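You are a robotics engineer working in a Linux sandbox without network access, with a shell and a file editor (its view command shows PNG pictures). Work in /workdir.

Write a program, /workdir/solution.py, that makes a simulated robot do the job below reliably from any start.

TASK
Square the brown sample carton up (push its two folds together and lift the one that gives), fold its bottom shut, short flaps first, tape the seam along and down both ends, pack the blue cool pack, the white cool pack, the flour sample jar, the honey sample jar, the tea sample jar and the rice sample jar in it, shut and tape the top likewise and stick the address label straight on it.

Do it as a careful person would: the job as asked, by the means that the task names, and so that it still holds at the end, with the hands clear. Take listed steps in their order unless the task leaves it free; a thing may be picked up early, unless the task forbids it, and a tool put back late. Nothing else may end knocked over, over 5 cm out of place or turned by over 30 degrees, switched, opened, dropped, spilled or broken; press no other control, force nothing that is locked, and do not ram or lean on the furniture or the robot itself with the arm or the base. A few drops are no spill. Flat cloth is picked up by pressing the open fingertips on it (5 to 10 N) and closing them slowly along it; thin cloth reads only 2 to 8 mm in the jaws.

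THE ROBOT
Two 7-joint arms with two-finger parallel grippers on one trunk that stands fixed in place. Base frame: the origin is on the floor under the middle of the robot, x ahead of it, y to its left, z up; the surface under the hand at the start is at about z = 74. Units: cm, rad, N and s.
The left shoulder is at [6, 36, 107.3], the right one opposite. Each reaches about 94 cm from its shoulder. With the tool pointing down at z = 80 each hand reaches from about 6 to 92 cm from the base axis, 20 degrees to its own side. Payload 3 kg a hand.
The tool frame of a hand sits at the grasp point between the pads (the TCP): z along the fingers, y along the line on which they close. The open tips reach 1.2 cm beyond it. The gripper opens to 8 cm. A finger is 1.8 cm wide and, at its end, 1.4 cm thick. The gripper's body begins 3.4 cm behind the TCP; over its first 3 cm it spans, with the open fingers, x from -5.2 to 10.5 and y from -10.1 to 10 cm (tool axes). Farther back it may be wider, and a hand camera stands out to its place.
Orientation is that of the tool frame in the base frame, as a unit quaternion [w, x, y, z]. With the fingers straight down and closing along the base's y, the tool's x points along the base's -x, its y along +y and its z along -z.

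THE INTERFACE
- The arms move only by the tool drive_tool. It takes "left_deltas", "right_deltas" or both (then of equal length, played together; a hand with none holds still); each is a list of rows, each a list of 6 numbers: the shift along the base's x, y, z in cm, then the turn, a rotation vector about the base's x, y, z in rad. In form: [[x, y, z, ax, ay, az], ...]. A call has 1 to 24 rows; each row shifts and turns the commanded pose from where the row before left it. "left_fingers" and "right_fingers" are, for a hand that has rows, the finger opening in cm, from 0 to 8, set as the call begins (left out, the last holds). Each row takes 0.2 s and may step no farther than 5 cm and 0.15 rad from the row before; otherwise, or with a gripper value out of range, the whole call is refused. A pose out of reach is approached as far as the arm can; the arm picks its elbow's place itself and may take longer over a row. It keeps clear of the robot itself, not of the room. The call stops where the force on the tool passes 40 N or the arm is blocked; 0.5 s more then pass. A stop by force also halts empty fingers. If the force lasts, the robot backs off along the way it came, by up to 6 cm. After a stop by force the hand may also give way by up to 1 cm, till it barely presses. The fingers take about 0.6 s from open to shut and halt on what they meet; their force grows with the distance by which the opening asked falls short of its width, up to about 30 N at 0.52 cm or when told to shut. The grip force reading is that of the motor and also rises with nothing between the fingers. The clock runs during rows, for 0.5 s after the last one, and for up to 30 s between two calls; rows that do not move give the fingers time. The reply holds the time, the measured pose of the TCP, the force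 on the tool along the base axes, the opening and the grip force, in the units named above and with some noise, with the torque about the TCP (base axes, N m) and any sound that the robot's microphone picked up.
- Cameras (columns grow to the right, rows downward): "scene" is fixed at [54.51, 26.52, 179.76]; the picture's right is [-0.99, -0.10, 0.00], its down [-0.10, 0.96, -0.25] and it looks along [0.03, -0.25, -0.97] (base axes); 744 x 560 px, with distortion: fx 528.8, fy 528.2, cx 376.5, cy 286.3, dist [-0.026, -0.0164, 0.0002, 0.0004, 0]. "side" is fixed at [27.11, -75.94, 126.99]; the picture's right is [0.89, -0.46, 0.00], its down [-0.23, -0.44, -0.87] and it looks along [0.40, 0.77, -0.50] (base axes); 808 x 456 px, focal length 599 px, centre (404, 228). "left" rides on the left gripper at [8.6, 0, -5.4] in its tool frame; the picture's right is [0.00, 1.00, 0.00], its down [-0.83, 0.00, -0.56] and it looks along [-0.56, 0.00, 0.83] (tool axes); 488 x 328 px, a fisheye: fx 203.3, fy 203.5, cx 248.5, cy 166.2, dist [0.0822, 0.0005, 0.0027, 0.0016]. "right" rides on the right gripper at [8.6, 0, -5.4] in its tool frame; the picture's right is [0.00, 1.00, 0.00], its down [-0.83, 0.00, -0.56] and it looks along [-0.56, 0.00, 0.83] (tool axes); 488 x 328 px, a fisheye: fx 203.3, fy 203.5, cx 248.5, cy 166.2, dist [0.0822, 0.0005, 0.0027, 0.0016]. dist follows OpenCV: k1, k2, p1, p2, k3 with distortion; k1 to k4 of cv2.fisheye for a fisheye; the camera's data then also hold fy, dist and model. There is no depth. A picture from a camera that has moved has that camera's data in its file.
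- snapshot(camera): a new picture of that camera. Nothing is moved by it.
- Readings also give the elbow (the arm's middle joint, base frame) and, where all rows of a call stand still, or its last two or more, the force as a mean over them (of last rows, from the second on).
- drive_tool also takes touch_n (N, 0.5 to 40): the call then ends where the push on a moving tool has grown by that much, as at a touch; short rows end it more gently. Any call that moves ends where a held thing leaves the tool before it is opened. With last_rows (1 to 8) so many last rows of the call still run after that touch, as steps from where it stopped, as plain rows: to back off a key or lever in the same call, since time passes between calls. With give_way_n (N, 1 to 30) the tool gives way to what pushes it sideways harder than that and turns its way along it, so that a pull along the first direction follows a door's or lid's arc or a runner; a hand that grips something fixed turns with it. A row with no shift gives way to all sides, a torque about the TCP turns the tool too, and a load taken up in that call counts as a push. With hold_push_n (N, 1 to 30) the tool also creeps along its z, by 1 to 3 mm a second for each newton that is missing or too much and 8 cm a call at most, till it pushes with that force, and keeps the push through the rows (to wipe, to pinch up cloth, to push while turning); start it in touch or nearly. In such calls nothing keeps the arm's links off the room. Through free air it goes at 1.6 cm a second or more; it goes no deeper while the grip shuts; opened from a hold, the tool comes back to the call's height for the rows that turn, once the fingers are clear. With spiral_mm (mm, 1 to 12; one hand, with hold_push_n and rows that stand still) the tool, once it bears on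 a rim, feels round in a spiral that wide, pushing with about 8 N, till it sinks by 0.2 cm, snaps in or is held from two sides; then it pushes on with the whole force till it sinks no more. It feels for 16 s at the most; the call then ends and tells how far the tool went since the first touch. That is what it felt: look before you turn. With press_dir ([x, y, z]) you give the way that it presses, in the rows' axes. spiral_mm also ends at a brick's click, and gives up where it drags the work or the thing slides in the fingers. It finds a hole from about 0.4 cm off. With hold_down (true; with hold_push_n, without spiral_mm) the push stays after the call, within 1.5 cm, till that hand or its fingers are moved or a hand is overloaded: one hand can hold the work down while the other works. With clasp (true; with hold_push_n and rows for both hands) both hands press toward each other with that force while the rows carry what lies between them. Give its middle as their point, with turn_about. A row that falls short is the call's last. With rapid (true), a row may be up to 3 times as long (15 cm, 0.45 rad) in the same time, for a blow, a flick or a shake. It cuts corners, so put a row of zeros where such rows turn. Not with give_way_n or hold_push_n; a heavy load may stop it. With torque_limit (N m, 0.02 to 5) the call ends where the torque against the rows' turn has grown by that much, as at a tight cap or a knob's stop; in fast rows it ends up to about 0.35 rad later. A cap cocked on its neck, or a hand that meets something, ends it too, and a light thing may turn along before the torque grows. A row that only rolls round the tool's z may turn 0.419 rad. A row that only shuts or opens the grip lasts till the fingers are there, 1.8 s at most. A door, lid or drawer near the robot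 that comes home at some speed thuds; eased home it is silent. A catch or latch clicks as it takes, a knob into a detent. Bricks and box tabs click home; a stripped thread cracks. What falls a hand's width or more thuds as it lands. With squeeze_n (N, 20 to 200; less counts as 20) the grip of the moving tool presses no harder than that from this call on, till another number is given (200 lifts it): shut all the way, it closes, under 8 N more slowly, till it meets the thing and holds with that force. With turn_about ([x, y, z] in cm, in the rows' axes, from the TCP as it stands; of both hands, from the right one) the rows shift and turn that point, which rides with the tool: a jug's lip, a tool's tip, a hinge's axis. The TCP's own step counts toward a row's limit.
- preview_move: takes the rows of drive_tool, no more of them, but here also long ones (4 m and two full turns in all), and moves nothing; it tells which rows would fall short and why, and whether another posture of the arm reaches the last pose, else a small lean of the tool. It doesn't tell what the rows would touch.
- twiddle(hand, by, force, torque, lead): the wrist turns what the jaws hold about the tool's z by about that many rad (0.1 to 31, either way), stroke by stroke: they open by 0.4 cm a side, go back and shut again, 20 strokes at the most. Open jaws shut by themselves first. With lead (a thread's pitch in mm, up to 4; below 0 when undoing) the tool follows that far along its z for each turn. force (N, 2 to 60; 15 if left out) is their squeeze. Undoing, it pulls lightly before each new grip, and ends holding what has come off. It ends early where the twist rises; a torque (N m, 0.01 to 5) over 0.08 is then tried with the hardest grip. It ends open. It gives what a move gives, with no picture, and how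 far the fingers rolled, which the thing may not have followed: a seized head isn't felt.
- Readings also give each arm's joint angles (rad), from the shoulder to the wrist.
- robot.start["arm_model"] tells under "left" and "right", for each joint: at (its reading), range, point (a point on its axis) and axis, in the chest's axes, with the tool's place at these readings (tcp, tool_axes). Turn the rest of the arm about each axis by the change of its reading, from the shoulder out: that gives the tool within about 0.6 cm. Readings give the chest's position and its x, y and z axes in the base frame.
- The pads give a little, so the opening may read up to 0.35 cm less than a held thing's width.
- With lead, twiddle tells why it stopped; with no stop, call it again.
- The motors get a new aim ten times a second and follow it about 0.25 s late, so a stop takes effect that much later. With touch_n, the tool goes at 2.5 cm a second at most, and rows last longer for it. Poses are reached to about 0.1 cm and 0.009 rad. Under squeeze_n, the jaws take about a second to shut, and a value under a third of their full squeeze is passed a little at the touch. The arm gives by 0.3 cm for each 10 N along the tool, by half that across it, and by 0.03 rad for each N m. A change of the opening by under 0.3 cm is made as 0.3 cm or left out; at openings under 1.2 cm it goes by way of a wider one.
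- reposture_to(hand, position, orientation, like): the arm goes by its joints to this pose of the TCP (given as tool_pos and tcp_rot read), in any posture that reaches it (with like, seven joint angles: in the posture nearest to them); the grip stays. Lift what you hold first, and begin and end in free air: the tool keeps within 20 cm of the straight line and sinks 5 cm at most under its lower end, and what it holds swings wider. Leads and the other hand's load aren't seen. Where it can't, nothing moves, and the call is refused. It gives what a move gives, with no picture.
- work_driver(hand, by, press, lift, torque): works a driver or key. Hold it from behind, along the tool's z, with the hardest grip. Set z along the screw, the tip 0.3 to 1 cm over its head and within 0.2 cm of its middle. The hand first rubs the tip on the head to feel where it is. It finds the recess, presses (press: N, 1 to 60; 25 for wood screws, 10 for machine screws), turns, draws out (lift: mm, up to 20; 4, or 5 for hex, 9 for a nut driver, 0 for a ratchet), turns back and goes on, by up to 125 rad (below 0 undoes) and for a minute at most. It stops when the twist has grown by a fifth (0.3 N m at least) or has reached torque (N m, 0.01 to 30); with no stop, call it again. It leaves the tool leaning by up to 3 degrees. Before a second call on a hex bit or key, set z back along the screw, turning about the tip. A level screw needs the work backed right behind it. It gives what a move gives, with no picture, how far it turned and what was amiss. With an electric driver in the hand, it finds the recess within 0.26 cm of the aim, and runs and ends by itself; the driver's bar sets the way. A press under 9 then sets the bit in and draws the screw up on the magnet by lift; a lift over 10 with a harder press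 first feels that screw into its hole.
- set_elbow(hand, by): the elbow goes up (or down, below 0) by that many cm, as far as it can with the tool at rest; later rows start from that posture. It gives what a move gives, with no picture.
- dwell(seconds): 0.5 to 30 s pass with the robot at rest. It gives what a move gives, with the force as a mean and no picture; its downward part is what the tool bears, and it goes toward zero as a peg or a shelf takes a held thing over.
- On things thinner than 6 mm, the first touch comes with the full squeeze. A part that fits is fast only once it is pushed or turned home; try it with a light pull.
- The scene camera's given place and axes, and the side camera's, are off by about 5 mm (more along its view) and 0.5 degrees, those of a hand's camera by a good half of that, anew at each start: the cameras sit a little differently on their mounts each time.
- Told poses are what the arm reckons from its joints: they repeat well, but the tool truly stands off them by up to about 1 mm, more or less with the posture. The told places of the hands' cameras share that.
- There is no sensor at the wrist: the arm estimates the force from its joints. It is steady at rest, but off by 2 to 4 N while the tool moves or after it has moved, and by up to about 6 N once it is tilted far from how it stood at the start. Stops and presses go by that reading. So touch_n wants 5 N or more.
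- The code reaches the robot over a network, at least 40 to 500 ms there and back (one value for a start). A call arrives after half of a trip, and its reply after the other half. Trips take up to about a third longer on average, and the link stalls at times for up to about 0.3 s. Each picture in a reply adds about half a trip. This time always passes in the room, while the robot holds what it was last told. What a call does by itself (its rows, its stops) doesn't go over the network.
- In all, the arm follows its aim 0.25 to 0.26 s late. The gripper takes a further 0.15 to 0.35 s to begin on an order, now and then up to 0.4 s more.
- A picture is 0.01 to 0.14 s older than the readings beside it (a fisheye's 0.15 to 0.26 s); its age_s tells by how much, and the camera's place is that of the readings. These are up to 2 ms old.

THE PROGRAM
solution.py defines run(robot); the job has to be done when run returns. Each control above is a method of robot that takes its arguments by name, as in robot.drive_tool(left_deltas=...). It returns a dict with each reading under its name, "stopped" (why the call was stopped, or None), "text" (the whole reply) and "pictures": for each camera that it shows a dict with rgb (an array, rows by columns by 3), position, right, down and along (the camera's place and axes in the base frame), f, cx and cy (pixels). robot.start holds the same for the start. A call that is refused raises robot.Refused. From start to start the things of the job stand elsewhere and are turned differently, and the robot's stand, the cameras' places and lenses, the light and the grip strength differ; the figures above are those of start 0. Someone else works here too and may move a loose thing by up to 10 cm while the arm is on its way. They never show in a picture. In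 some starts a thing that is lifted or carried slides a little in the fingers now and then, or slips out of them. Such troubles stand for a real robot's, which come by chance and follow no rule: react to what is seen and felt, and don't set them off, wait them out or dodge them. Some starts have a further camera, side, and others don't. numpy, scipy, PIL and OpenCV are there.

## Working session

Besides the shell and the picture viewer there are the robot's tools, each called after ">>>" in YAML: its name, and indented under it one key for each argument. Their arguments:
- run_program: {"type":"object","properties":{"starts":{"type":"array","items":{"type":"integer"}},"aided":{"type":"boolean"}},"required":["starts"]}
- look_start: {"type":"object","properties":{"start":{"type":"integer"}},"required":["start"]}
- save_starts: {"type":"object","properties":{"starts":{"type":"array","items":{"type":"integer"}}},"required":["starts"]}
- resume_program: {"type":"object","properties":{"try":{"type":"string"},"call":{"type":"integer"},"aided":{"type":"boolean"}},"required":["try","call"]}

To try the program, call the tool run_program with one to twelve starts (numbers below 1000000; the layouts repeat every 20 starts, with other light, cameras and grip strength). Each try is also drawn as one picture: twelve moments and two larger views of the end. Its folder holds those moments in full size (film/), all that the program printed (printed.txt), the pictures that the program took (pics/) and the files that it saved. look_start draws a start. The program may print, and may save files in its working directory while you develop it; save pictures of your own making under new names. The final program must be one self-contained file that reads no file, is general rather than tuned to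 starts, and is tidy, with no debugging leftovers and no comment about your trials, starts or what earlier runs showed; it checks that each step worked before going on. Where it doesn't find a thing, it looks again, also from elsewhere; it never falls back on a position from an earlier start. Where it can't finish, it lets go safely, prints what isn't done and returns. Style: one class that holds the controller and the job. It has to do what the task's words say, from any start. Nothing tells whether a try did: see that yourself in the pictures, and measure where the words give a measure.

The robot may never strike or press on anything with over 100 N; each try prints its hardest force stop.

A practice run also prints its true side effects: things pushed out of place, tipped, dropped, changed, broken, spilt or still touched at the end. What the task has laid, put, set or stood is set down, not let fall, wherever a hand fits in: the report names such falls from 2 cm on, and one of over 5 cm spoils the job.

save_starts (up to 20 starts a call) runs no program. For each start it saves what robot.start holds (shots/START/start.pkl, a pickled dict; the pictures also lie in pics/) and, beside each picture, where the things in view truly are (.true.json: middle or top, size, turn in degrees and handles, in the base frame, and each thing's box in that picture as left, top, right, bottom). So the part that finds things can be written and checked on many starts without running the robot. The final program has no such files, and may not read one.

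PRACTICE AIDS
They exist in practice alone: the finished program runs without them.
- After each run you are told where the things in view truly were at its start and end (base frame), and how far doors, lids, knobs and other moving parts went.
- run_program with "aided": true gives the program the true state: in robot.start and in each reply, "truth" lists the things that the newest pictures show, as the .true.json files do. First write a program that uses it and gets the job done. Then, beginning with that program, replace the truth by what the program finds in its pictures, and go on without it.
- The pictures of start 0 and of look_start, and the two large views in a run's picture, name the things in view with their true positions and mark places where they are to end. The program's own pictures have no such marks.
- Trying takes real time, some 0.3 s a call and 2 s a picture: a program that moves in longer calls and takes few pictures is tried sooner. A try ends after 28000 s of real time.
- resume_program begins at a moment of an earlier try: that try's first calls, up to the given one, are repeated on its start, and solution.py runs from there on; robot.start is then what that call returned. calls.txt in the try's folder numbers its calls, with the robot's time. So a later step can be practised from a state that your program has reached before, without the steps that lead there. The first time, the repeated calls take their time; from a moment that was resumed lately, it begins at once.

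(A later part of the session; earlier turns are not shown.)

>>> run_program:
  starts: [115,117,106,100,101,102,103,105,107,108,109,111]
  aided: true

```text
start 115: the program ran to its end; ended at 1470 s after 683 calls; force stops 0; side effects: none; picture: runs/065_start115/film.png
truly, at the start (base frame, cm): brown sample carton middle [59.0, -7.8, 74.2], turned -66.0 degrees; blue cool pack middle [56.3, 13.4, 75.2], turned 92.0 degrees; brown sample carton inside top [54.9, -9.6, 82.8], turned -66.0 degrees; white cool pack middle [76.9, 39.1, 75.2], turned 73.0 degrees; flour sample jar middle [61.5, 34.0, 76.0], turned -92.0 degrees; honey sample jar middle [52.6, 30.7, 76.0], turned -69.0 degrees; tea sample jar middle [53.1, 42.2, 76.0], turned 6.0 degrees; rice sample jar middle [61.4, 26.5, 76.0], turned -107.0 degrees; address label middle [73.7, 20.3, 81.5], turned -68.0 degrees; brown sample carton back wall middle [66.0, -23.2, 75.2], turned to 178.0 degrees (shut 90.0, open 0.0); brown sample carton left wall middle [57.6, -4.6, 74.9], turned to 2.0 degrees (shut 90.0, open 0.0); brown sample carton back top flap middle [74.6, -19.3, 75.2], turned to 0.0 degrees (shut 90.0, open 0.0); brown sample carton front top flap middle [67.5, -3.9, 74.2], turned to 0.0 degrees (shut 90.0, open 0.0); brown sample carton left top flap middle [65.7, -0.9, 74.9], turned to 0.0 degrees (shut 90.0, open 0.0); brown sample carton back bottom flap middle [57.5, -27.1, 75.2], turned to 0.0 degrees (shut 90.0, open 0.0); brown sample carton right wall middle [67.5, -26.5, 74.5], turned to 2.0 degrees (shut 90.0, open 0.0)
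truly, at the end (base frame, cm): brown sample carton middle [55.4, -12.2, 79.2], turned 20.0 degrees; address label middle [56.8, -16.2, 84.5], turned -70.0 degrees; brown sample carton left top flap middle [51.1, -23.0, 83.9], turned to 89.8 degrees (shut 90.0, open 0.0); brown sample carton back top flap middle [60.1, -24.4, 84.3], turned to 89.8 degrees (shut 90.0, open 0.0); brown sample carton left wall middle [47.1, -24.6, 79.2], turned to 89.2 degrees (shut 90.0, open 0.0); brown sample carton back wall middle [61.6, -28.4, 79.2], turned to 90.8 degrees (shut 90.0, open 0.0); brown sample carton front top flap middle [56.9, -16.3, 84.3], turned to 90.1 degrees (shut 90.0, open 0.0); label feeder middle [76.1, 21.3, 77.7], turned -68.0 degrees; brown sample carton right top flap middle [65.9, -17.6, 83.9], turned to 89.8 degrees (shut 90.0, open 0.0); red tape gun middle [74.4, -44.6, 76.9], turned 14.0 degrees; brown sample carton back bottom flap middle [60.1, -24.4, 74.2], turned to 90.0 degrees (shut 90.0, open 0.0)
truly, parts that move: brown sample carton back wall turns from 90 (shut) to 0 (open) degrees: 178 at the start, 47.7 to 178 on the way, 90.8 at the end; brown sample carton left wall turns from 90 (shut) to 0 (open) degrees: 2 at the start, 2 to 132.3 on the way, 89.2 at the end; brown sample carton back top flap turns from 90 (shut) to 0 (open) degrees: 0 at the start, -6.4 to 90.3 on the way, 89.8 at the end; brown sample carton front top flap turns from 90 (shut) to 0 (open) degrees: 0 at the start, -0.5 to 90.3 on the way, 90.1 at the end; brown sample carton left top flap turns from 90 (shut) to 0 (open) degrees: 0 at the start, -1.5 to 114.3 on the way, 89.8 at the end; brown sample carton back bottom flap turns from 90 (shut) to 0 (open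) degrees: 0 at the start, -0.2 to 90.3 on the way, 90 at the end; brown sample carton right wall turns from 90 (shut) to 0 (open) degrees: 2 at the start, 2 to 132.3 on the way, 89.2 at the end; brown sample carton right bottom flap turns from 90 (shut) to 0 (open) degrees: -0 at the start, -0 to 147.1 on the way, 89.7 at the end

start 117: the program ran to its end; ended at 1459 s after 661 calls; force stops 1, the hardest at 40 N; side effects: none; picture: runs/065_start117/film.png
truly, at the start (base frame, cm): brown sample carton middle [57.7, -13.2, 74.2], turned -87.0 degrees; blue cool pack middle [49.9, 30.4, 75.2], turned -24.0 degrees; brown sample carton inside top [53.2, -13.5, 82.8], turned -87.0 degrees; white cool pack middle [65.6, 26.9, 75.2], turned 33.0 degrees; flour sample jar middle [51.7, 7.8, 76.0], turned 167.0 degrees; honey sample jar middle [56.2, 19.1, 76.0], turned -14.0 degrees; tea sample jar middle [65.9, 14.2, 76.0], turned 39.0 degrees; rice sample jar middle [60.0, 41.8, 76.0], turned 97.0 degrees; address label middle [76.7, 14.9, 81.5], turned -88.0 degrees; brown sample carton left bottom flap middle [48.5, -10.2, 74.9], turned to 0.0 degrees (shut 90.0, open 0.0); brown sample carton front bottom flap middle [48.3, -13.8, 74.2], turned to 0.0 degrees (shut 90.0, open 0.0); brown sample carton left wall middle [57.5, -9.7, 74.9], turned to 2.0 degrees (shut 90.0, open 0.0); brown sample carton left top flap middle [66.5, -9.1, 74.9], turned to 0.0 degrees (shut 90.0, open 0.0); brown sample carton front top flap middle [67.1, -12.6, 74.2], turned to 0.0 degrees (shut 90.0, open 0.0); brown sample carton back bottom flap middle [49.4, -30.7, 75.2], turned to 0.0 degrees (shut 90.0, open 0.0); brown sample carton back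 wall middle [58.7, -30.1, 75.2], turned to 178.0 degrees (shut 90.0, open 0.0)
truly, at the end (base frame, cm): brown sample carton middle [54.1, -12.0, 79.2], turned 21.0 degrees; address label middle [56.0, -16.3, 84.5], turned -70.0 degrees; brown sample carton left top flap middle [49.8, -22.9, 83.9], turned to 89.8 degrees (shut 90.0, open 0.0); brown sample carton back top flap middle [58.8, -24.2, 84.3], turned to 89.7 degrees (shut 90.0, open 0.0); brown sample carton back wall middle [60.3, -28.3, 79.2], turned to 90.5 degrees (shut 90.0, open 0.0); brown sample carton left wall middle [45.8, -24.4, 79.2], turned to 89.5 degrees (shut 90.0, open 0.0); red tape gun middle [66.9, -51.4, 76.9], turned 13.0 degrees; brown sample carton front top flap middle [55.6, -16.1, 84.3], turned to 90.1 degrees (shut 90.0, open 0.0); brown sample carton right top flap middle [64.6, -17.4, 83.9], turned to 89.8 degrees (shut 90.0, open 0.0)
truly, parts that move: brown sample carton left bottom flap turns from 90 (shut) to 0 (open) degrees: 0 at the start, 0 to 145.3 on the way, 89.7 at the end; brown sample carton front bottom flap turns from 90 (shut) to 0 (open) degrees: 0 at the start, 0 to 90.3 on the way, 90 at the end; brown sample carton left wall turns from 90 (shut) to 0 (open) degrees: 2 at the start, 2 to 93 on the way, 89.5 at the end; brown sample carton left top flap turns from 90 (shut) to 0 (open) degrees: 0 at the start, -1.5 to 116.6 on the way, 89.8 at the end; brown sample carton front top flap turns from 90 (shut) to 0 (open) degrees: 0 at the start, -0.6 to 90.3 on the way, 90.1 at the end; brown sample carton back bottom flap turns from 90 (shut) to 0 (open) degrees: 0 at the start, -0.2 to 90.3 on the way, 90 at the end; brown sample carton back wall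 turns from 90 (shut) to 0 (open) degrees: 178 at the start, 45.8 to 178 on the way, 90.5 at the end; brown sample carton right bottom flap turns from 90 (shut) to 0 (open) degrees: -0 at the start, -0.1 to 144.1 on the way, 89.7 at the end

start 106: the program ran to its end; ended at 1342 s after 648 calls; force stops 0; side effects: none; picture: runs/065_start106/film.png
truly, at the start (base frame, cm): brown sample carton middle [43.0, -12.3, 74.2], turned -84.0 degrees; blue cool pack middle [53.6, 31.8, 75.2], turned -148.0 degrees; brown sample carton inside top [38.6, -12.7, 82.8], turned -84.0 degrees; white cool pack middle [35.4, 30.0, 75.2], turned -103.0 degrees; flour sample jar middle [29.1, 2.9, 76.0], turned 32.0 degrees; honey sample jar middle [44.6, 6.3, 76.0], turned -131.0 degrees; tea sample jar middle [28.9, 12.4, 76.0], turned 73.0 degrees; rice sample jar middle [32.7, 22.1, 76.0], turned 178.0 degrees; address label middle [56.3, 14.7, 81.5], turned -92.0 degrees; leaflet middle [77.1, -18.9, 87.3], turned -98.0 degrees; brown sample carton back top flap middle [54.1, -28.2, 75.2], turned to 0.0 degrees (shut 90.0, open 0.0); label feeder middle [58.9, 14.6, 77.7], turned -92.0 degrees; brown sample carton right top flap middle [54.1, -31.7, 74.5], turned to -0.0 degrees (shut 90.0, open 0.0); brown sample carton front top flap middle [52.4, -11.3, 74.2], turned to 0.0 degrees (shut 90.0, open 0.0); brown sample carton left top flap middle [51.6, -7.8, 74.9], turned to 0.0 degrees (shut 90.0, open 0.0); brown sample carton back wall middle [44.8, -29.2, 75.2], turned to 178.0 degrees (shut 90.0, open 0.0)
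truly, at the end (base frame, cm): brown sample carton middle [46.2, -4.5, 79.2], turned 20.0 degrees; address label middle [47.9, -8.8, 84.5], turned -70.0 degrees; red tape gun middle [48.0, -53.6, 76.9], turned -3.0 degrees; label feeder middle [58.9, 14.6, 77.7], turned -92.0 degrees; brown sample carton back top flap middle [50.9, -16.7, 84.3], turned to 89.8 degrees (shut 90.0, open 0.0); brown sample carton back wall middle [52.4, -20.8, 79.2], turned to 90.8 degrees (shut 90.0, open 0.0); brown sample carton left top flap middle [41.9, -15.3, 83.9], turned to 89.9 degrees (shut 90.0, open 0.0); brown sample carton front top flap middle [47.7, -8.6, 84.3], turned to 90.1 degrees (shut 90.0, open 0.0); brown sample carton left wall middle [37.9, -16.9, 79.2], turned to 89.2 degrees (shut 90.0, open 0.0)
truly, parts that move: brown sample carton back top flap turns from 90 (shut) to 0 (open) degrees: 0 at the start, -5.9 to 90.3 on the way, 89.8 at the end; brown sample carton right top flap turns from 90 (shut) to 0 (open) degrees: -0 at the start, -1 to 115.1 on the way, 89.9 at the end; brown sample carton front top flap turns from 90 (shut) to 0 (open) degrees: 0 at the start, -0.6 to 90.3 on the way, 90.1 at the end; brown sample carton left top flap turns from 90 (shut) to 0 (open) degrees: 0 at the start, -1.5 to 117.4 on the way, 89.9 at the end; brown sample carton back wall turns from 90 (shut) to 0 (open) degrees: 178 at the start, 45.2 to 178 on the way, 90.8 at the end; brown sample carton right wall turns from 90 (shut) to 0 (open) degrees: 2 at the start, 2 to 134.8 on the way, 89.2 at the end; brown sample carton right bottom flap turns from 90 (shut) to 0 (open) degrees: -0 at the start, -0 to 147.7 on the way, 89.7 at the end; brown sample carton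 back bottom flap turns from 90 (shut) to 0 (open) degrees: 0 at the start, 0 to 90.3 on the way, 90 at the end

start 100: the program ran to its end; ended at 672 s after 367 calls; force stops 0; side effects: none; picture: runs/065_start100/film.png
truly, at the start (base frame, cm): brown sample carton middle [64.1, -9.6, 74.2], turned -91.0 degrees; blue cool pack middle [57.0, 22.4, 75.2], turned 174.0 degrees; brown sample carton inside top [59.6, -9.5, 82.8], turned -91.0 degrees; white cool pack middle [66.5, 29.7, 75.2], turned -96.0 degrees; flour sample jar middle [47.8, 0.5, 76.0], turned 0.0 degrees; honey sample jar middle [60.6, 39.3, 76.0], turned -96.0 degrees; tea sample jar middle [63.7, 9.2, 76.0], turned -168.0 degrees; rice sample jar middle [65.0, 20.2, 76.0], turned 169.0 degrees; address label middle [79.0, 12.3, 81.5], turned -68.0 degrees; brown sample carton back wall middle [63.9, -26.6, 75.2], turned to 178.0 degrees (shut 90.0, open 0.0); brown sample carton back bottom flap middle [54.5, -26.4, 75.2], turned to 0.0 degrees (shut 90.0, open 0.0); brown sample carton left wall middle [64.1, -6.1, 74.9], turned to 2.0 degrees (shut 90.0, open 0.0); brown sample carton front bottom flap middle [54.7, -9.5, 74.2], turned to 0.0 degrees (shut 90.0, open 0.0); brown sample carton right wall middle [63.8, -30.1, 74.5], turned to 2.0 degrees (shut 90.0, open 0.0); brown sample carton left bottom flap middle [55.1, -6.0, 74.9], turned to 0.0 degrees (shut 90.0, open 0.0); brown sample carton back top flap middle [73.3, -26.7, 75.2], turned to 0.0 degrees (shut 90.0, open 0.0)
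truly, at the end (base frame, cm): brown sample carton middle [46.8, -20.1, 79.2], turned 90.0 degrees; blue cool pack middle [57.0, 22.4, 75.2], turned 174.0 degrees; brown sample carton inside top [55.5, -20.2, 74.8], turned 90.0 degrees; white cool pack middle [66.5, 29.7, 75.2], turned -96.0 degrees; flour sample jar middle [47.8, 0.5, 76.0], turned 0.0 degrees; honey sample jar middle [60.6, 39.3, 76.0], turned -96.0 degrees; tea sample jar middle [63.7, 9.2, 76.0], turned -168.0 degrees; rice sample jar middle [65.0, 20.2, 76.0], turned 169.0 degrees; address label middle [79.0, 12.3, 81.5], turned -68.0 degrees; brown sample carton left top flap middle [55.5, -32.2, 88.2], turned to 0.9 degrees (shut 90.0, open 0.0); brown sample carton front top flap middle [46.8, -20.1, 88.6], turned to 0.3 degrees (shut 90.0, open 0.0); brown sample carton left wall middle [55.5, -32.3, 79.2], turned to 89.6 degrees (shut 90.0, open 0.0); brown sample carton back top flap middle [64.2, -20.1, 88.6], turned to -0.2 degrees (shut 90.0, open 0.0); brown sample carton left bottom flap middle [55.5, -28.0, 74.6], turned to 89.9 degrees (shut 90.0, open 0.0); brown sample carton right top flap middle [55.5, -7.9, 88.2], turned to -0.0 degrees (shut 90.0, open 0.0); red tape gun middle [74.0, -55.8, 76.9], turned -9.0 degrees
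truly, parts that move: brown sample carton back wall turns from 90 (shut) to 0 (open) degrees: 178 at the start, 45 to 178 on the way, 90.4 at the end; brown sample carton back bottom flap turns from 90 (shut) to 0 (open) degrees: 0 at the start, -0.1 to 90.3 on the way, 89.9 at the end; brown sample carton left wall turns from 90 (shut) to 0 (open) degrees: 2 at the start, 2 to 135 on the way, 89.6 at the end; brown sample carton front bottom flap turns from 90 (shut) to 0 (open) degrees: 0 at the start, 0 to 90.3 on the way, 90.1 at the end; brown sample carton right wall turns from 90 (shut) to 0 (open) degrees: 2 at the start, 2 to 135 on the way, 89.6 at the end; brown sample carton left bottom flap turns from 90 (shut) to 0 (open) degrees: 0 at the start, 0 to 145.3 on the way, 89.9 at the end; brown sample carton back top flap turns from 90 (shut) to 0 (open) degrees: 0 at the start, -0.2 to 1.2 on the way, -0.2 at the end; brown sample carton right bottom flap turns from 90 (shut) to 0 (open) degrees: -0 at the start, -0 to 147.3 on the way, 89.9 at the end

start 101: the program ran to its end; ended at 404 s after 233 calls; force stops 5, the hardest at 40 N; side effects: none; picture: runs/065_start101/film.png
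truly, at the start (base frame, cm): brown sample carton middle [51.8, -9.5, 74.2], turned -62.0 degrees; blue cool pack middle [36.6, 25.6, 75.2], turned -78.0 degrees; brown sample carton inside top [47.9, -11.6, 82.8], turned -62.0 degrees; white cool pack middle [62.6, 28.0, 75.2], turned 106.0 degrees; flour sample jar middle [38.1, 9.5, 76.0], turned -96.0 degrees; honey sample jar middle [49.8, 10.3, 76.0], turned -83.0 degrees; tea sample jar middle [47.4, 18.5, 76.0], turned 71.0 degrees; rice sample jar middle [49.5, 37.9, 76.0], turned 170.0 degrees; address label middle [63.0, 12.1, 81.5], turned -98.0 degrees; brown sample carton left wall middle [50.2, -6.4, 74.9], turned to 2.0 degrees (shut 90.0, open 0.0); brown sample carton left bottom flap middle [42.2, -10.7, 74.9], turned to 0.0 degrees (shut 90.0, open 0.0); brown sample carton left top flap middle [58.1, -2.1, 74.9], turned to 0.0 degrees (shut 90.0, open 0.0); brown sample carton front bottom flap middle [43.6, -14.0, 74.2], turned to 0.0 degrees (shut 90.0, open 0.0); brown sample carton front top flap middle [60.1, -5.1, 74.2], turned to 0.0 degrees (shut 90.0, open 0.0); brown sample carton back wall middle [59.9, -24.5, 75.2], turned to 178.0 degrees (shut 90.0, open 0.0); brown sample carton back bottom flap middle [51.6, -28.9, 75.2], turned to 0.0 degrees (shut 90.0, open 0.0)
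truly, at the end (base frame, cm): brown sample carton middle [54.2, -11.4, 87.6], turned -160.0 degrees; blue cool pack middle [36.6, 25.6, 75.2], turned -78.0 degrees; brown sample carton inside top [57.1, -19.5, 92.1], turned -160.0 degrees; white cool pack middle [62.6, 28.0, 75.2], turned 106.0 degrees; flour sample jar middle [38.1, 9.5, 76.0], turned -96.0 degrees; honey sample jar middle [49.8, 10.3, 76.0], turned -83.0 degrees; tea sample jar middle [47.4, 18.5, 76.0], turned 71.0 degrees; rice sample jar middle [49.5, 37.9, 76.0], turned 170.0 degrees; address label middle [63.0, 12.1, 81.5], turned -98.0 degrees; brown sample carton back bottom flap middle [58.4, -24.6, 95.3], turned to 53.3 degrees (shut 90.0, open 0.0); brown sample carton front bottom flap middle [55.3, -14.6, 95.3], turned to 53.3 degrees (shut 90.0, open 0.0); brown sample carton right bottom flap middle [49.5, -22.4, 92.4], turned to 89.2 degrees (shut 90.0, open 0.0); brown sample carton right wall middle [45.4, -23.7, 87.6], turned to 88.4 degrees (shut 90.0, open 0.0); brown sample carton left bottom flap middle [64.2, -16.9, 92.4], turned to 88.6 degrees (shut 90.0, open 0.0); brown sample carton back wall middle [59.6, -27.9, 87.6], turned to 91.6 degrees (shut 90.0, open 0.0); brown sample carton left wall middle [68.3, -15.5, 87.6], turned to 88.4 degrees (shut 90.0, open 0.0)
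truly, parts that move: brown sample carton left wall turns from 90 (shut) to 0 (open) degrees: 2 at the start, 2 to 134.3 on the way, 88.4 at the end; brown sample carton left bottom flap turns from 90 (shut) to 0 (open) degrees: 0 at the start, 0 to 144.4 on the way, 88.6 at the end; brown sample carton left top flap turns from 90 (shut) to 0 (open) degrees: 0 at the start, 0 to 0 on the way, -0 at the end; brown sample carton front bottom flap turns from 90 (shut) to 0 (open) degrees: 0 at the start, 0 to 90.3 on the way, 53.3 at the end; brown sample carton front top flap turns from 90 (shut) to 0 (open) degrees: 0 at the start, 0 to 1.1 on the way, 1.1 at the end; brown sample carton back wall turns from 90 (shut) to 0 (open) degrees: 178 at the start, 45.7 to 178 on the way, 91.6 at the end; brown sample carton back bottom flap turns from 90 (shut) to 0 (open) degrees: 0 at the start, -0.2 to 90.3 on the way, 53.3 at the end; brown sample carton right bottom flap turns from 90 (shut) to 0 (open) degrees: -0 at the start, -0 to 147.1 on the way, 89.2 at the end

start 102: the program ran to its end; ended at 1429 s after 686 calls; force stops 0; side effects: none; picture: runs/065_start102/film.png
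truly, at the start (base frame, cm): brown sample carton middle [52.5, -5.7, 74.2], turned -88.0 degrees; blue cool pack middle [50.2, 21.9, 75.2], turned -26.0 degrees; brown sample carton inside top [48.0, -5.8, 82.8], turned -88.0 degrees; white cool pack middle [68.3, 32.2, 75.2], turned 154.0 degrees; flour sample jar middle [43.7, 13.0, 76.0], turned -93.0 degrees; honey sample jar middle [52.4, 36.8, 76.0], turned -82.0 degrees; tea sample jar middle [78.6, 5.1, 76.0], turned -75.0 degrees; rice sample jar middle [61.1, 12.6, 76.0], turned 64.0 degrees; address label middle [75.0, 18.3, 81.5], turned -89.0 degrees; brown sample carton left wall middle [52.3, -2.2, 74.9], turned to 2.0 degrees (shut 90.0, open 0.0); brown sample carton left top flap middle [61.3, -1.8, 74.9], turned to 0.0 degrees (shut 90.0, open 0.0); brown sample carton front top flap middle [61.8, -5.3, 74.2], turned to 0.0 degrees (shut 90.0, open 0.0); brown sample carton back wall middle [53.1, -22.6, 75.2], turned to 178.0 degrees (shut 90.0, open 0.0); brown sample carton back top flap middle [62.4, -22.3, 75.2], turned to 0.0 degrees (shut 90.0, open 0.0); brown sample carton left bottom flap middle [43.3, -2.5, 74.9], turned to 0.0 degrees (shut 90.0, open 0.0); brown sample carton front bottom flap middle [43.1, -6.0, 74.2], turned to 0.0 degrees (shut 90.0, open 0.0)
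truly, at the end (base frame, cm): brown sample carton middle [54.4, -12.1, 79.2], turned 20.0 degrees; address label middle [56.0, -15.9, 84.5], turned -70.0 degrees; brown sample carton left top flap middle [50.0, -22.9, 83.9], turned to 89.8 degrees (shut 90.0, open 0.0); brown sample carton back top flap middle [58.9, -24.3, 84.3], turned to 89.6 degrees (shut 90.0, open 0.0); brown sample carton back wall middle [60.4, -28.4, 79.2], turned to 90.2 degrees (shut 90.0, open 0.0); brown sample carton left wall middle [45.9, -24.4, 79.2], turned to 89.8 degrees (shut 90.0, open 0.0); red tape gun middle [64.5, -55.4, 76.9], turned -4.0 degrees; brown sample carton front top flap middle [55.8, -16.1, 84.3], turned to 90.1 degrees (shut 90.0, open 0.0); brown sample carton right top flap middle [64.8, -17.5, 83.9], turned to 89.8 degrees (shut 90.0, open 0.0); brown sample carton back bottom flap middle [58.9, -24.3, 74.2], turned to 90.0 degrees (shut 90.0, open 0.0)
truly, parts that move: brown sample carton left wall turns from 90 (shut) to 0 (open) degrees: 2 at the start, 2 to 133.2 on the way, 89.8 at the end; brown sample carton left top flap turns from 90 (shut) to 0 (open) degrees: 0 at the start, -1.5 to 117.6 on the way, 89.8 at the end; brown sample carton front top flap turns from 90 (shut) to 0 (open) degrees: 0 at the start, -0.8 to 90.3 on the way, 90.1 at the end; brown sample carton back wall turns from 90 (shut) to 0 (open) degrees: 178 at the start, 46.8 to 178 on the way, 90.2 at the end; brown sample carton back top flap turns from 90 (shut) to 0 (open) degrees: 0 at the start, -6.3 to 90.3 on the way, 89.6 at the end; brown sample carton left bottom flap turns from 90 (shut) to 0 (open) degrees: 0 at the start, 0 to 142.8 on the way, 89.7 at the end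; brown sample carton front bottom flap turns from 90 (shut) to 0 (open) degrees: 0 at the start, 0 to 90.3 on the way, 90 at the end; brown sample carton right bottom flap turns from 90 (shut) to 0 (open) degrees: -0 at the start, -0 to 148.1 on the way, 89.7 at the end

start 103: the program ran to its end; ended at 1275 s after 645 calls; force stops 0; side effects: none; picture: runs/065_start103/film.png
truly, at the start (base frame, cm): brown sample carton middle [51.5, -12.4, 74.2], turned -85.0 degrees; blue cool pack middle [37.8, 26.5, 75.2], turned -98.0 degrees; brown sample carton inside top [47.1, -12.7, 82.8], turned -85.0 degrees; white cool pack middle [56.4, 29.9, 75.2], turned -107.0 degrees; flour sample jar middle [41.9, 7.2, 76.0], turned -112.0 degrees; honey sample jar middle [41.5, 15.2, 76.0], turned 114.0 degrees; tea sample jar middle [50.7, 9.7, 76.0], turned -150.0 degrees; rice sample jar middle [37.0, 36.2, 76.0], turned 87.0 degrees; address label middle [61.5, 14.2, 81.5], turned -95.0 degrees; label feeder middle [64.1, 14.0, 77.7], turned -95.0 degrees; brown sample carton front top flap middle [60.8, -11.6, 74.2], turned to 0.0 degrees (shut 90.0, open 0.0); brown sample carton back top flap middle [62.2, -28.5, 75.2], turned to 0.0 degrees (shut 90.0, open 0.0); brown sample carton left top flap middle [60.2, -8.1, 74.9], turned to 0.0 degrees (shut 90.0, open 0.0); leaflet middle [93.4, -16.0, 87.3], turned -95.0 degrees; brown sample carton back wall middle [52.9, -29.3, 75.2], turned to 178.0 degrees (shut 90.0, open 0.0); brown sample carton left wall middle [51.2, -8.9, 74.9], turned to 2.0 degrees (shut 90.0, open 0.0)
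truly, at the end (base frame, cm): brown sample carton middle [54.2, -11.9, 79.2], turned 20.0 degrees; address label middle [55.8, -16.0, 84.5], turned -70.0 degrees; brown sample carton right top flap middle [64.6, -17.4, 83.9], turned to 89.9 degrees (shut 90.0, open 0.0); brown sample carton left top flap middle [49.8, -22.8, 83.9], turned to 89.9 degrees (shut 90.0, open 0.0); brown sample carton front top flap middle [55.7, -16.0, 84.3], turned to 90.1 degrees (shut 90.0, open 0.0); brown sample carton back top flap middle [58.8, -24.2, 84.3], turned to 89.9 degrees (shut 90.0, open 0.0); brown sample carton right wall middle [68.7, -15.9, 79.2], turned to 89.7 degrees (shut 90.0, open 0.0); brown sample carton left wall middle [45.8, -24.3, 79.2], turned to 89.7 degrees (shut 90.0, open 0.0); brown sample carton back wall middle [60.2, -28.2, 79.2], turned to 90.3 degrees (shut 90.0, open 0.0); leaflet middle [93.4, -16.0, 87.3], turned -95.0 degrees; label feeder middle [64.1, 14.0, 77.7], turned -95.0 degrees; red tape gun middle [58.7, -50.7, 76.9], turned 37.0 degrees
truly, parts that move: brown sample carton front top flap turns from 90 (shut) to 0 (open) degrees: 0 at the start, -0.4 to 90.3 on the way, 90.1 at the end; brown sample carton back top flap turns from 90 (shut) to 0 (open) degrees: 0 at the start, -6.4 to 90.3 on the way, 89.9 at the end; brown sample carton left top flap turns from 90 (shut) to 0 (open) degrees: 0 at the start, -1.5 to 118.4 on the way, 89.9 at the end; brown sample carton back wall turns from 90 (shut) to 0 (open) degrees: 178 at the start, 46.5 to 178 on the way, 90.3 at the end; brown sample carton left wall turns from 90 (shut) to 0 (open) degrees: 2 at the start, 2 to 133.5 on the way, 89.7 at the end; brown sample carton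 right bottom flap turns from 90 (shut) to 0 (open) degrees: -0 at the start, -0 to 146.6 on the way, 89.7 at the end; brown sample carton right wall turns from 90 (shut) to 0 (open) degrees: 2 at the start, 2 to 133.5 on the way, 89.7 at the end; brown sample carton back bottom flap turns from 90 (shut) to 0 (open) degrees: 0 at the start, -0.3 to 90.3 on the way, 90 at the end

start 105: the program ran to its end; ended at 1459 s after 765 calls; force stops 1, the hardest at 40 N; side effects: none; picture: runs/065_start105/film.png
truly, at the start (base frame, cm): brown sample carton middle [62.2, -9.3, 74.2], turned -99.0 degrees; blue cool pack middle [43.1, 29.0, 75.2], turned 154.0 degrees; brown sample carton inside top [57.8, -8.6, 82.8], turned -99.0 degrees; white cool pack middle [59.5, 38.8, 75.2], turned 142.0 degrees; flour sample jar middle [43.6, 9.7, 76.0], turned -117.0 degrees; honey sample jar middle [73.2, 26.4, 76.0], turned -91.0 degrees; tea sample jar middle [51.5, 10.1, 76.0], turned 105.0 degrees; rice sample jar middle [60.0, 23.6, 76.0], turned -81.0 degrees; address label middle [67.8, 15.6, 81.5], turned -90.0 degrees; brown sample carton left wall middle [62.8, -5.8, 74.9], turned to 2.0 degrees (shut 90.0, open 0.0); brown sample carton left bottom flap middle [53.9, -4.4, 74.9], turned to 0.0 degrees (shut 90.0, open 0.0); brown sample carton front bottom flap middle [52.9, -7.8, 74.2], turned to 0.0 degrees (shut 90.0, open 0.0); brown sample carton back wall middle [59.5, -26.1, 75.2], turned to 178.0 degrees (shut 90.0, open 0.0); brown sample carton back bottom flap middle [50.2, -24.6, 75.2], turned to 0.0 degrees (shut 90.0, open 0.0); brown sample carton left top flap middle [71.6, -7.3, 74.9], turned to 0.0 degrees (shut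 90.0, open 0.0); brown sample carton front top flap middle [71.5, -10.8, 74.2], turned to 0.0 degrees (shut 90.0, open 0.0)
truly, at the end (base frame, cm): brown sample carton middle [54.4, -11.9, 79.2], turned 20.0 degrees; address label middle [55.6, -16.2, 84.5], turned -70.0 degrees; red tape gun middle [53.1, -57.4, 76.9], turned 8.0 degrees; brown sample carton left top flap middle [50.0, -22.8, 83.9], turned to 89.9 degrees (shut 90.0, open 0.0); brown sample carton back top flap middle [59.0, -24.1, 84.3], turned to 89.8 degrees (shut 90.0, open 0.0); brown sample carton back wall middle [60.4, -28.2, 79.2], turned to 90.4 degrees (shut 90.0, open 0.0); brown sample carton left wall middle [46.0, -24.3, 79.2], turned to 89.6 degrees (shut 90.0, open 0.0); label feeder middle [70.4, 15.6, 77.7], turned -90.0 degrees; brown sample carton front top flap middle [55.8, -16.0, 84.3], turned to 90.1 degrees (shut 90.0, open 0.0); brown sample carton right top flap middle [64.8, -17.4, 83.9], turned to 89.9 degrees (shut 90.0, open 0.0)
truly, parts that move: brown sample carton left wall turns from 90 (shut) to 0 (open) degrees: 2 at the start, 2 to 133.3 on the way, 89.6 at the end; brown sample carton left bottom flap turns from 90 (shut) to 0 (open) degrees: 0 at the start, 0 to 141.8 on the way, 89.7 at the end; brown sample carton front bottom flap turns from 90 (shut) to 0 (open) degrees: 0 at the start, 0 to 90.3 on the way, 90 at the end; brown sample carton back wall turns from 90 (shut) to 0 (open) degrees: 178 at the start, 46.7 to 178 on the way, 90.4 at the end; brown sample carton back bottom flap turns from 90 (shut) to 0 (open) degrees: 0 at the start, -0.4 to 90.3 on the way, 90 at the end; brown sample carton left top flap turns from 90 (shut) to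 0 (open) degrees: 0 at the start, -1.5 to 118.2 on the way, 89.9 at the end; brown sample carton front top flap turns from 90 (shut) to 0 (open) degrees: 0 at the start, -0.5 to 90.3 on the way, 90.1 at the end; brown sample carton right bottom flap turns from 90 (shut) to 0 (open) degrees: -0 at the start, -0 to 148 on the way, 89.7 at the end

start 107: the program ran to its end; ended at 634 s after 363 calls; force stops 0; side effects: none; picture: runs/065_start107/film.png
truly, at the start (base frame, cm): brown sample carton middle [64.0, -8.5, 74.2], turned -90.0 degrees; blue cool pack middle [54.0, 27.0, 75.2], turned -87.0 degrees; brown sample carton inside top [59.5, -8.5, 82.8], turned -90.0 degrees; white cool pack middle [67.1, 31.7, 75.2], turned -27.0 degrees; flour sample jar middle [52.2, 7.4, 76.0], turned 173.0 degrees; honey sample jar middle [63.2, 21.1, 76.0], turned -79.0 degrees; tea sample jar middle [47.6, 34.2, 76.0], turned -93.0 degrees; rice sample jar middle [74.1, 6.7, 76.0], turned 87.0 degrees; address label middle [77.0, 16.5, 81.5], turned -90.0 degrees; brown sample carton back wall middle [64.0, -25.5, 75.2], turned to 178.0 degrees (shut 90.0, open 0.0); brown sample carton back top flap middle [73.4, -25.5, 75.2], turned to 0.0 degrees (shut 90.0, open 0.0); brown sample carton left wall middle [64.0, -5.0, 74.9], turned to 2.0 degrees (shut 90.0, open 0.0); brown sample carton front top flap middle [73.4, -8.5, 74.2], turned to 0.0 degrees (shut 90.0, open 0.0); brown sample carton right wall middle [64.0, -29.0, 74.5], turned to 2.0 degrees (shut 90.0, open 0.0); brown sample carton left top flap middle [73.0, -5.0, 74.9], turned to 0.0 degrees (shut 90.0, open 0.0); brown sample carton back bottom flap middle [54.6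, -25.5, 75.2], turned to 0.0 degrees (shut 90.0, open 0.0)
truly, at the end (base frame, cm): brown sample carton middle [46.8, -20.3, 79.3], turned 90.0 degrees; blue cool pack middle [58.5, -10.8, 75.9], turned -90.0 degrees; brown sample carton inside top [55.5, -20.3, 74.8], turned 90.0 degrees; white cool pack middle [67.1, 31.7, 75.2], turned -27.0 degrees; flour sample jar middle [51.8, 7.6, 76.0], turned 176.0 degrees; honey sample jar middle [63.2, 21.1, 76.0], turned -79.0 degrees; tea sample jar middle [47.6, 34.2, 76.0], turned -93.0 degrees; rice sample jar middle [74.1, 6.7, 76.0], turned 87.0 degrees; address label middle [77.0, 16.5, 81.5], turned -90.0 degrees; brown sample carton left top flap middle [55.5, -32.5, 88.2], turned to -1.2 degrees (shut 90.0, open 0.0); brown sample carton front top flap middle [46.8, -20.3, 88.6], turned to 0.0 degrees (shut 90.0, open 0.0); brown sample carton left wall middle [55.5, -32.4, 79.2], turned to 89.3 degrees (shut 90.0, open 0.0); brown sample carton back top flap middle [64.2, -20.1, 88.6], turned to -0.2 degrees (shut 90.0, open 0.0); red tape gun middle [65.9, -51.9, 76.9], turned 8.0 degrees; brown sample carton left bottom flap middle [55.5, -28.1, 74.6], turned to 89.9 degrees (shut 90.0, open 0.0); brown sample carton right top flap middle [55.4, -8.0, 88.2], turned to 0.0 degrees (shut 90.0, open 0.0)
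truly, parts that move: brown sample carton back wall turns from 90 (shut) to 0 (open) degrees: 178 at the start, 45.6 to 178 on the way, 90.7 at the end; brown sample carton back top flap turns from 90 (shut) to 0 (open) degrees: 0 at the start, -0.2 to 1.2 on the way, -0.2 at the end; brown sample carton left wall turns from 90 (shut) to 0 (open) degrees: 2 at the start, 2 to 134.4 on the way, 89.3 at the end; brown sample carton front top flap turns from 90 (shut) to 0 (open) degrees: 0 at the start, -0.3 to 1 on the way, 0 at the end; brown sample carton right wall turns from 90 (shut) to 0 (open) degrees: 2 at the start, 2 to 134.4 on the way, 89.3 at the end; brown sample carton left top flap turns from 90 (shut) to 0 (open) degrees: 0 at the start, -1.2 to 0.5 on the way, -1.2 at the end; brown sample carton back bottom flap turns from 90 (shut) to 0 (open) degrees: 0 at the start, 0 to 90.3 on the way, 90 at the end; brown sample carton right bottom flap turns from 90 (shut) to 0 (open) degrees: -0 at the start, -0 to 146.8 on the way, 89.9 at the end

start 108: the program ran to its end; ended at 1336 s after 671 calls; force stops 0; side effects: none; picture: runs/065_start108/film.png
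truly, at the start (base frame, cm): brown sample carton middle [56.0, -2.4, 74.2], turned -74.0 degrees; blue cool pack middle [47.9, 17.7, 75.2], turned 35.0 degrees; brown sample carton inside top [51.7, -3.6, 82.8], turned -74.0 degrees; white cool pack middle [56.0, 32.0, 75.2], turned -94.0 degrees; flour sample jar middle [71.2, 33.0, 76.0], turned -133.0 degrees; honey sample jar middle [59.3, 19.8, 76.0], turned 86.0 degrees; tea sample jar middle [47.0, 32.5, 76.0], turned 23.0 degrees; rice sample jar middle [53.3, 40.4, 76.0], turned -62.0 degrees; address label middle [71.5, 16.5, 81.5], turned -65.0 degrees; brown sample carton left bottom flap middle [46.3, -1.5, 74.9], turned to 0.0 degrees (shut 90.0, open 0.0); brown sample carton front bottom flap middle [46.9, -5.0, 74.2], turned to 0.0 degrees (shut 90.0, open 0.0); brown sample carton left wall middle [55.0, 1.0, 74.9], turned to 2.0 degrees (shut 90.0, open 0.0); brown sample carton back bottom flap middle [51.6, -21.3, 75.2], turned to 0.0 degrees (shut 90.0, open 0.0); brown sample carton left top flap middle [63.6, 3.4, 74.9], turned to 0.0 degrees (shut 90.0, open 0.0); brown sample carton back wall middle [60.6, -18.8, 75.2], turned to 178.0 degrees (shut 90.0, open 0.0); brown sample carton front top flap middle [65.0, 0.2, 74.2], turned to 0.0 degrees (shut 90.0, open 0.0)
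truly, at the end (base frame, cm): brown sample carton middle [53.9, -12.1, 79.2], turned 20.0 degrees; address label middle [55.8, -16.3, 84.5], turned -70.0 degrees; brown sample carton right top flap middle [64.6, -17.5, 83.9], turned to 89.9 degrees (shut 90.0, open 0.0); brown sample carton left top flap middle [49.7, -22.8, 83.9], turned to 89.9 degrees (shut 90.0, open 0.0); brown sample carton front top flap middle [55.4, -16.2, 84.3], turned to 90.1 degrees (shut 90.0, open 0.0); brown sample carton back top flap middle [58.9, -24.2, 84.3], turned to 89.9 degrees (shut 90.0, open 0.0); brown sample carton right wall middle [68.6, -15.9, 79.2], turned to 88.4 degrees (shut 90.0, open 0.0); brown sample carton left wall middle [45.7, -24.4, 79.2], turned to 88.4 degrees (shut 90.0, open 0.0); brown sample carton back wall middle [60.4, -28.2, 79.2], turned to 91.6 degrees (shut 90.0, open 0.0); leaflet middle [98.7, -9.7, 87.3], turned -91.0 degrees; red tape gun middle [64.4, -42.0, 76.9], turned 30.0 degrees; label feeder middle [73.8, 17.6, 77.7], turned -65.0 degrees
truly, parts that move: brown sample carton left bottom flap turns from 90 (shut) to 0 (open) degrees: 0 at the start, 0 to 144.5 on the way, 89.7 at the end; brown sample carton front bottom flap turns from 90 (shut) to 0 (open) degrees: 0 at the start, 0 to 90.3 on the way, 90 at the end; brown sample carton left wall turns from 90 (shut) to 0 (open) degrees: 2 at the start, 2 to 133.7 on the way, 88.4 at the end; brown sample carton back bottom flap turns from 90 (shut) to 0 (open) degrees: 0 at the start, -0.3 to 90.3 on the way, 90 at the end; brown sample carton left top flap turns from 90 (shut) to 0 (open) degrees: 0 at the start, -1.5 to 117.2 on the way, 89.9 at the end; brown sample carton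 back wall turns from 90 (shut) to 0 (open) degrees: 178 at the start, 46.3 to 178 on the way, 91.6 at the end; brown sample carton front top flap turns from 90 (shut) to 0 (open) degrees: 0 at the start, -1 to 90.3 on the way, 90.1 at the end; brown sample carton right bottom flap turns from 90 (shut) to 0 (open) degrees: -0 at the start, -0 to 147.8 on the way, 89.7 at the end

start 109: the program ran to its end; ended at 1215 s after 642 calls; force stops 0; side effects: none; picture: runs/065_start109/film.png
truly, at the start (base frame, cm): brown sample carton middle [59.0, -8.5, 74.2], turned -90.0 degrees; blue cool pack middle [45.9, 35.7, 75.2], turned -120.0 degrees; brown sample carton inside top [54.5, -8.5, 82.8], turned -90.0 degrees; white cool pack middle [57.3, 36.7, 75.2], turned -44.0 degrees; flour sample jar middle [48.5, 10.0, 76.0], turned -102.0 degrees; honey sample jar middle [44.9, 18.2, 76.0], turned 13.0 degrees; tea sample jar middle [57.0, 10.0, 76.0], turned -75.0 degrees; rice sample jar middle [44.9, 26.5, 76.0], turned 106.0 degrees; address label middle [72.0, 16.5, 81.5], turned -90.0 degrees; brown sample carton left bottom flap middle [50.0, -5.0, 74.9], turned to 0.0 degrees (shut 90.0, open 0.0); brown sample carton front bottom flap middle [49.6, -8.5, 74.2], turned to 0.0 degrees (shut 90.0, open 0.0); brown sample carton left wall middle [59.0, -5.0, 74.9], turned to 2.0 degrees (shut 90.0, open 0.0); brown sample carton back bottom flap middle [49.6, -25.5, 75.2], turned to 0.0 degrees (shut 90.0, open 0.0); brown sample carton back wall middle [59.0, -25.5, 75.2], turned to 178.0 degrees (shut 90.0, open 0.0); brown sample carton right bottom flap middle [50.0, -29.0, 74.5], turned to -0.0 degrees (shut 90.0, open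 0.0); brown sample carton left top flap middle [68.0, -5.0, 74.9], turned to 0.0 degrees (shut 90.0, open 0.0)
truly, at the end (base frame, cm): brown sample carton middle [54.1, -12.1, 79.2], turned 20.0 degrees; address label middle [55.8, -16.0, 84.5], turned -70.0 degrees; brown sample carton left top flap middle [49.8, -23.0, 83.9], turned to 89.9 degrees (shut 90.0, open 0.0); brown sample carton back top flap middle [58.8, -24.3, 84.3], turned to 89.8 degrees (shut 90.0, open 0.0); red tape gun middle [61.0, -52.3, 76.9], turned 7.0 degrees; brown sample carton back wall middle [60.3, -28.4, 79.2], turned to 90.4 degrees (shut 90.0, open 0.0); brown sample carton left wall middle [45.8, -24.5, 79.2], turned to 89.6 degrees (shut 90.0, open 0.0); brown sample carton front top flap middle [55.6, -16.2, 84.3], turned to 90.1 degrees (shut 90.0, open 0.0); brown sample carton right top flap middle [64.6, -17.5, 83.9], turned to 89.9 degrees (shut 90.0, open 0.0); label feeder middle [74.6, 16.5, 77.7], turned -90.0 degrees
truly, parts that move: brown sample carton left bottom flap turns from 90 (shut) to 0 (open) degrees: 0 at the start, 0 to 145.2 on the way, 89.7 at the end; brown sample carton front bottom flap turns from 90 (shut) to 0 (open) degrees: 0 at the start, 0 to 90.3 on the way, 90 at the end; brown sample carton left wall turns from 90 (shut) to 0 (open) degrees: 2 at the start, 2 to 135 on the way, 89.6 at the end; brown sample carton back bottom flap turns from 90 (shut) to 0 (open) degrees: 0 at the start, -0.2 to 90.3 on the way, 90 at the end; brown sample carton back wall turns from 90 (shut) to 0 (open) degrees: 178 at the start, 45 to 178 on the way, 90.4 at the end; brown sample carton right bottom flap turns from 90 (shut) to 0 (open) degrees: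 -0 at the start, -0 to 145.4 on the way, 89.7 at the end; brown sample carton left top flap turns from 90 (shut) to 0 (open) degrees: 0 at the start, -1.5 to 116.2 on the way, 89.9 at the end; brown sample carton right wall turns from 90 (shut) to 0 (open) degrees: 2 at the start, 2 to 135 on the way, 89.6 at the end

start 111: the program ran to its end; ended at 781 s after 443 calls; force stops 1, the hardest at 61 N; side effects: none; picture: runs/065_start111/film.png
truly, at the start (base frame, cm): brown sample carton middle [54.0, -6.9, 74.2], turned -89.0 degrees; blue cool pack middle [45.4, 40.4, 75.2], turned -150.0 degrees; brown sample carton inside top [49.5, -7.0, 82.8], turned -89.0 degrees; white cool pack middle [62.2, 34.3, 75.2], turned -65.0 degrees; flour sample jar middle [35.4, 3.8, 76.0], turned -161.0 degrees; honey sample jar middle [38.6, 15.9, 76.0], turned -65.0 degrees; tea sample jar middle [48.3, 11.7, 76.0], turned -144.0 degrees; rice sample jar middle [49.7, 21.3, 76.0], turned 166.0 degrees; address label middle [63.5, 20.4, 81.5], turned -88.0 degrees; brown sample carton left bottom flap middle [44.9, -3.6, 74.9], turned to 0.0 degrees (shut 90.0, open 0.0); brown sample carton left wall middle [53.9, -3.4, 74.9], turned to 2.0 degrees (shut 90.0, open 0.0); brown sample carton front bottom flap middle [44.6, -7.1, 74.2], turned to 0.0 degrees (shut 90.0, open 0.0); brown sample carton left top flap middle [62.9, -3.2, 74.9], turned to 0.0 degrees (shut 90.0, open 0.0); brown sample carton front top flap middle [63.4, -6.7, 74.2], turned to 0.0 degrees (shut 90.0, open 0.0); brown sample carton back bottom flap middle [45.0, -24.1, 75.2], turned to 0.0 degrees (shut 90.0, open 0.0); brown sample carton back wall middle [54.3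, -23.9, 75.2], turned to 178.0 degrees (shut 90.0, open 0.0)
truly, at the end (base frame, cm): brown sample carton middle [50.4, -14.0, 79.2], turned 64.0 degrees; blue cool pack middle [65.3, -10.9, 75.9], turned -119.0 degrees; brown sample carton inside top [58.2, -17.8, 74.8], turned 64.0 degrees; white cool pack middle [57.3, -27.5, 75.9], turned 66.0 degrees; flour sample jar middle [39.2, -4.0, 76.0], turned -168.0 degrees; honey sample jar middle [38.6, 15.9, 76.0], turned -65.0 degrees; tea sample jar middle [48.3, 11.7, 76.0], turned -144.0 degrees; rice sample jar middle [49.7, 21.3, 76.0], turned 166.0 degrees; address label middle [63.5, 20.4, 81.5], turned -88.0 degrees; brown sample carton left top flap middle [52.8, -28.8, 88.2], turned to -1.3 degrees (shut 90.0, open 0.0); red tape gun middle [58.8, -43.6, 76.9], turned 28.0 degrees; brown sample carton left wall middle [52.9, -28.7, 79.2], turned to 89.8 degrees (shut 90.0, open 0.0); label feeder middle [66.1, 20.5, 77.7], turned -88.0 degrees; brown sample carton back top flap middle [66.1, -21.6, 88.6], turned to -0.2 degrees (shut 90.0, open 0.0); brown sample carton front top flap middle [50.5, -14.0, 88.6], turned to 1.2 degrees (shut 90.0, open 0.0); brown sample carton left bottom flap middle [54.8, -24.9, 74.5], turned to 89.8 degrees (shut 90.0, open 0.0)
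truly, parts that move: brown sample carton left bottom flap turns from 90 (shut) to 0 (open) degrees: 0 at the start, 0 to 143.3 on the way, 89.8 at the end; brown sample carton left wall turns from 90 (shut) to 0 (open) degrees: 2 at the start, 2 to 134.5 on the way, 89.8 at the end; brown sample carton front bottom flap turns from 90 (shut) to 0 (open) degrees: 0 at the start, 0 to 90.3 on the way, 90.1 at the end; brown sample carton left top flap turns from 90 (shut) to 0 (open) degrees: 0 at the start, -1.5 to 0.2 on the way, -1.3 at the end; brown sample carton front top flap turns from 90 (shut) to 0 (open) degrees: 0 at the start, 0 to 1.5 on the way, 1.2 at the end; brown sample carton back bottom flap turns from 90 (shut) to 0 (open) degrees: 0 at the start, -0.2 to 90.3 on the way, 90 at the end; brown sample carton back wall turns from 90 (shut) to 0 (open) degrees: 178 at the start, 45.5 to 178 on the way, 90.2 at the end; brown sample carton right bottom flap turns from 90 (shut) to 0 (open) degrees: -0 at the start, -0 to 146.6 on the way, 89.8 at the end
```

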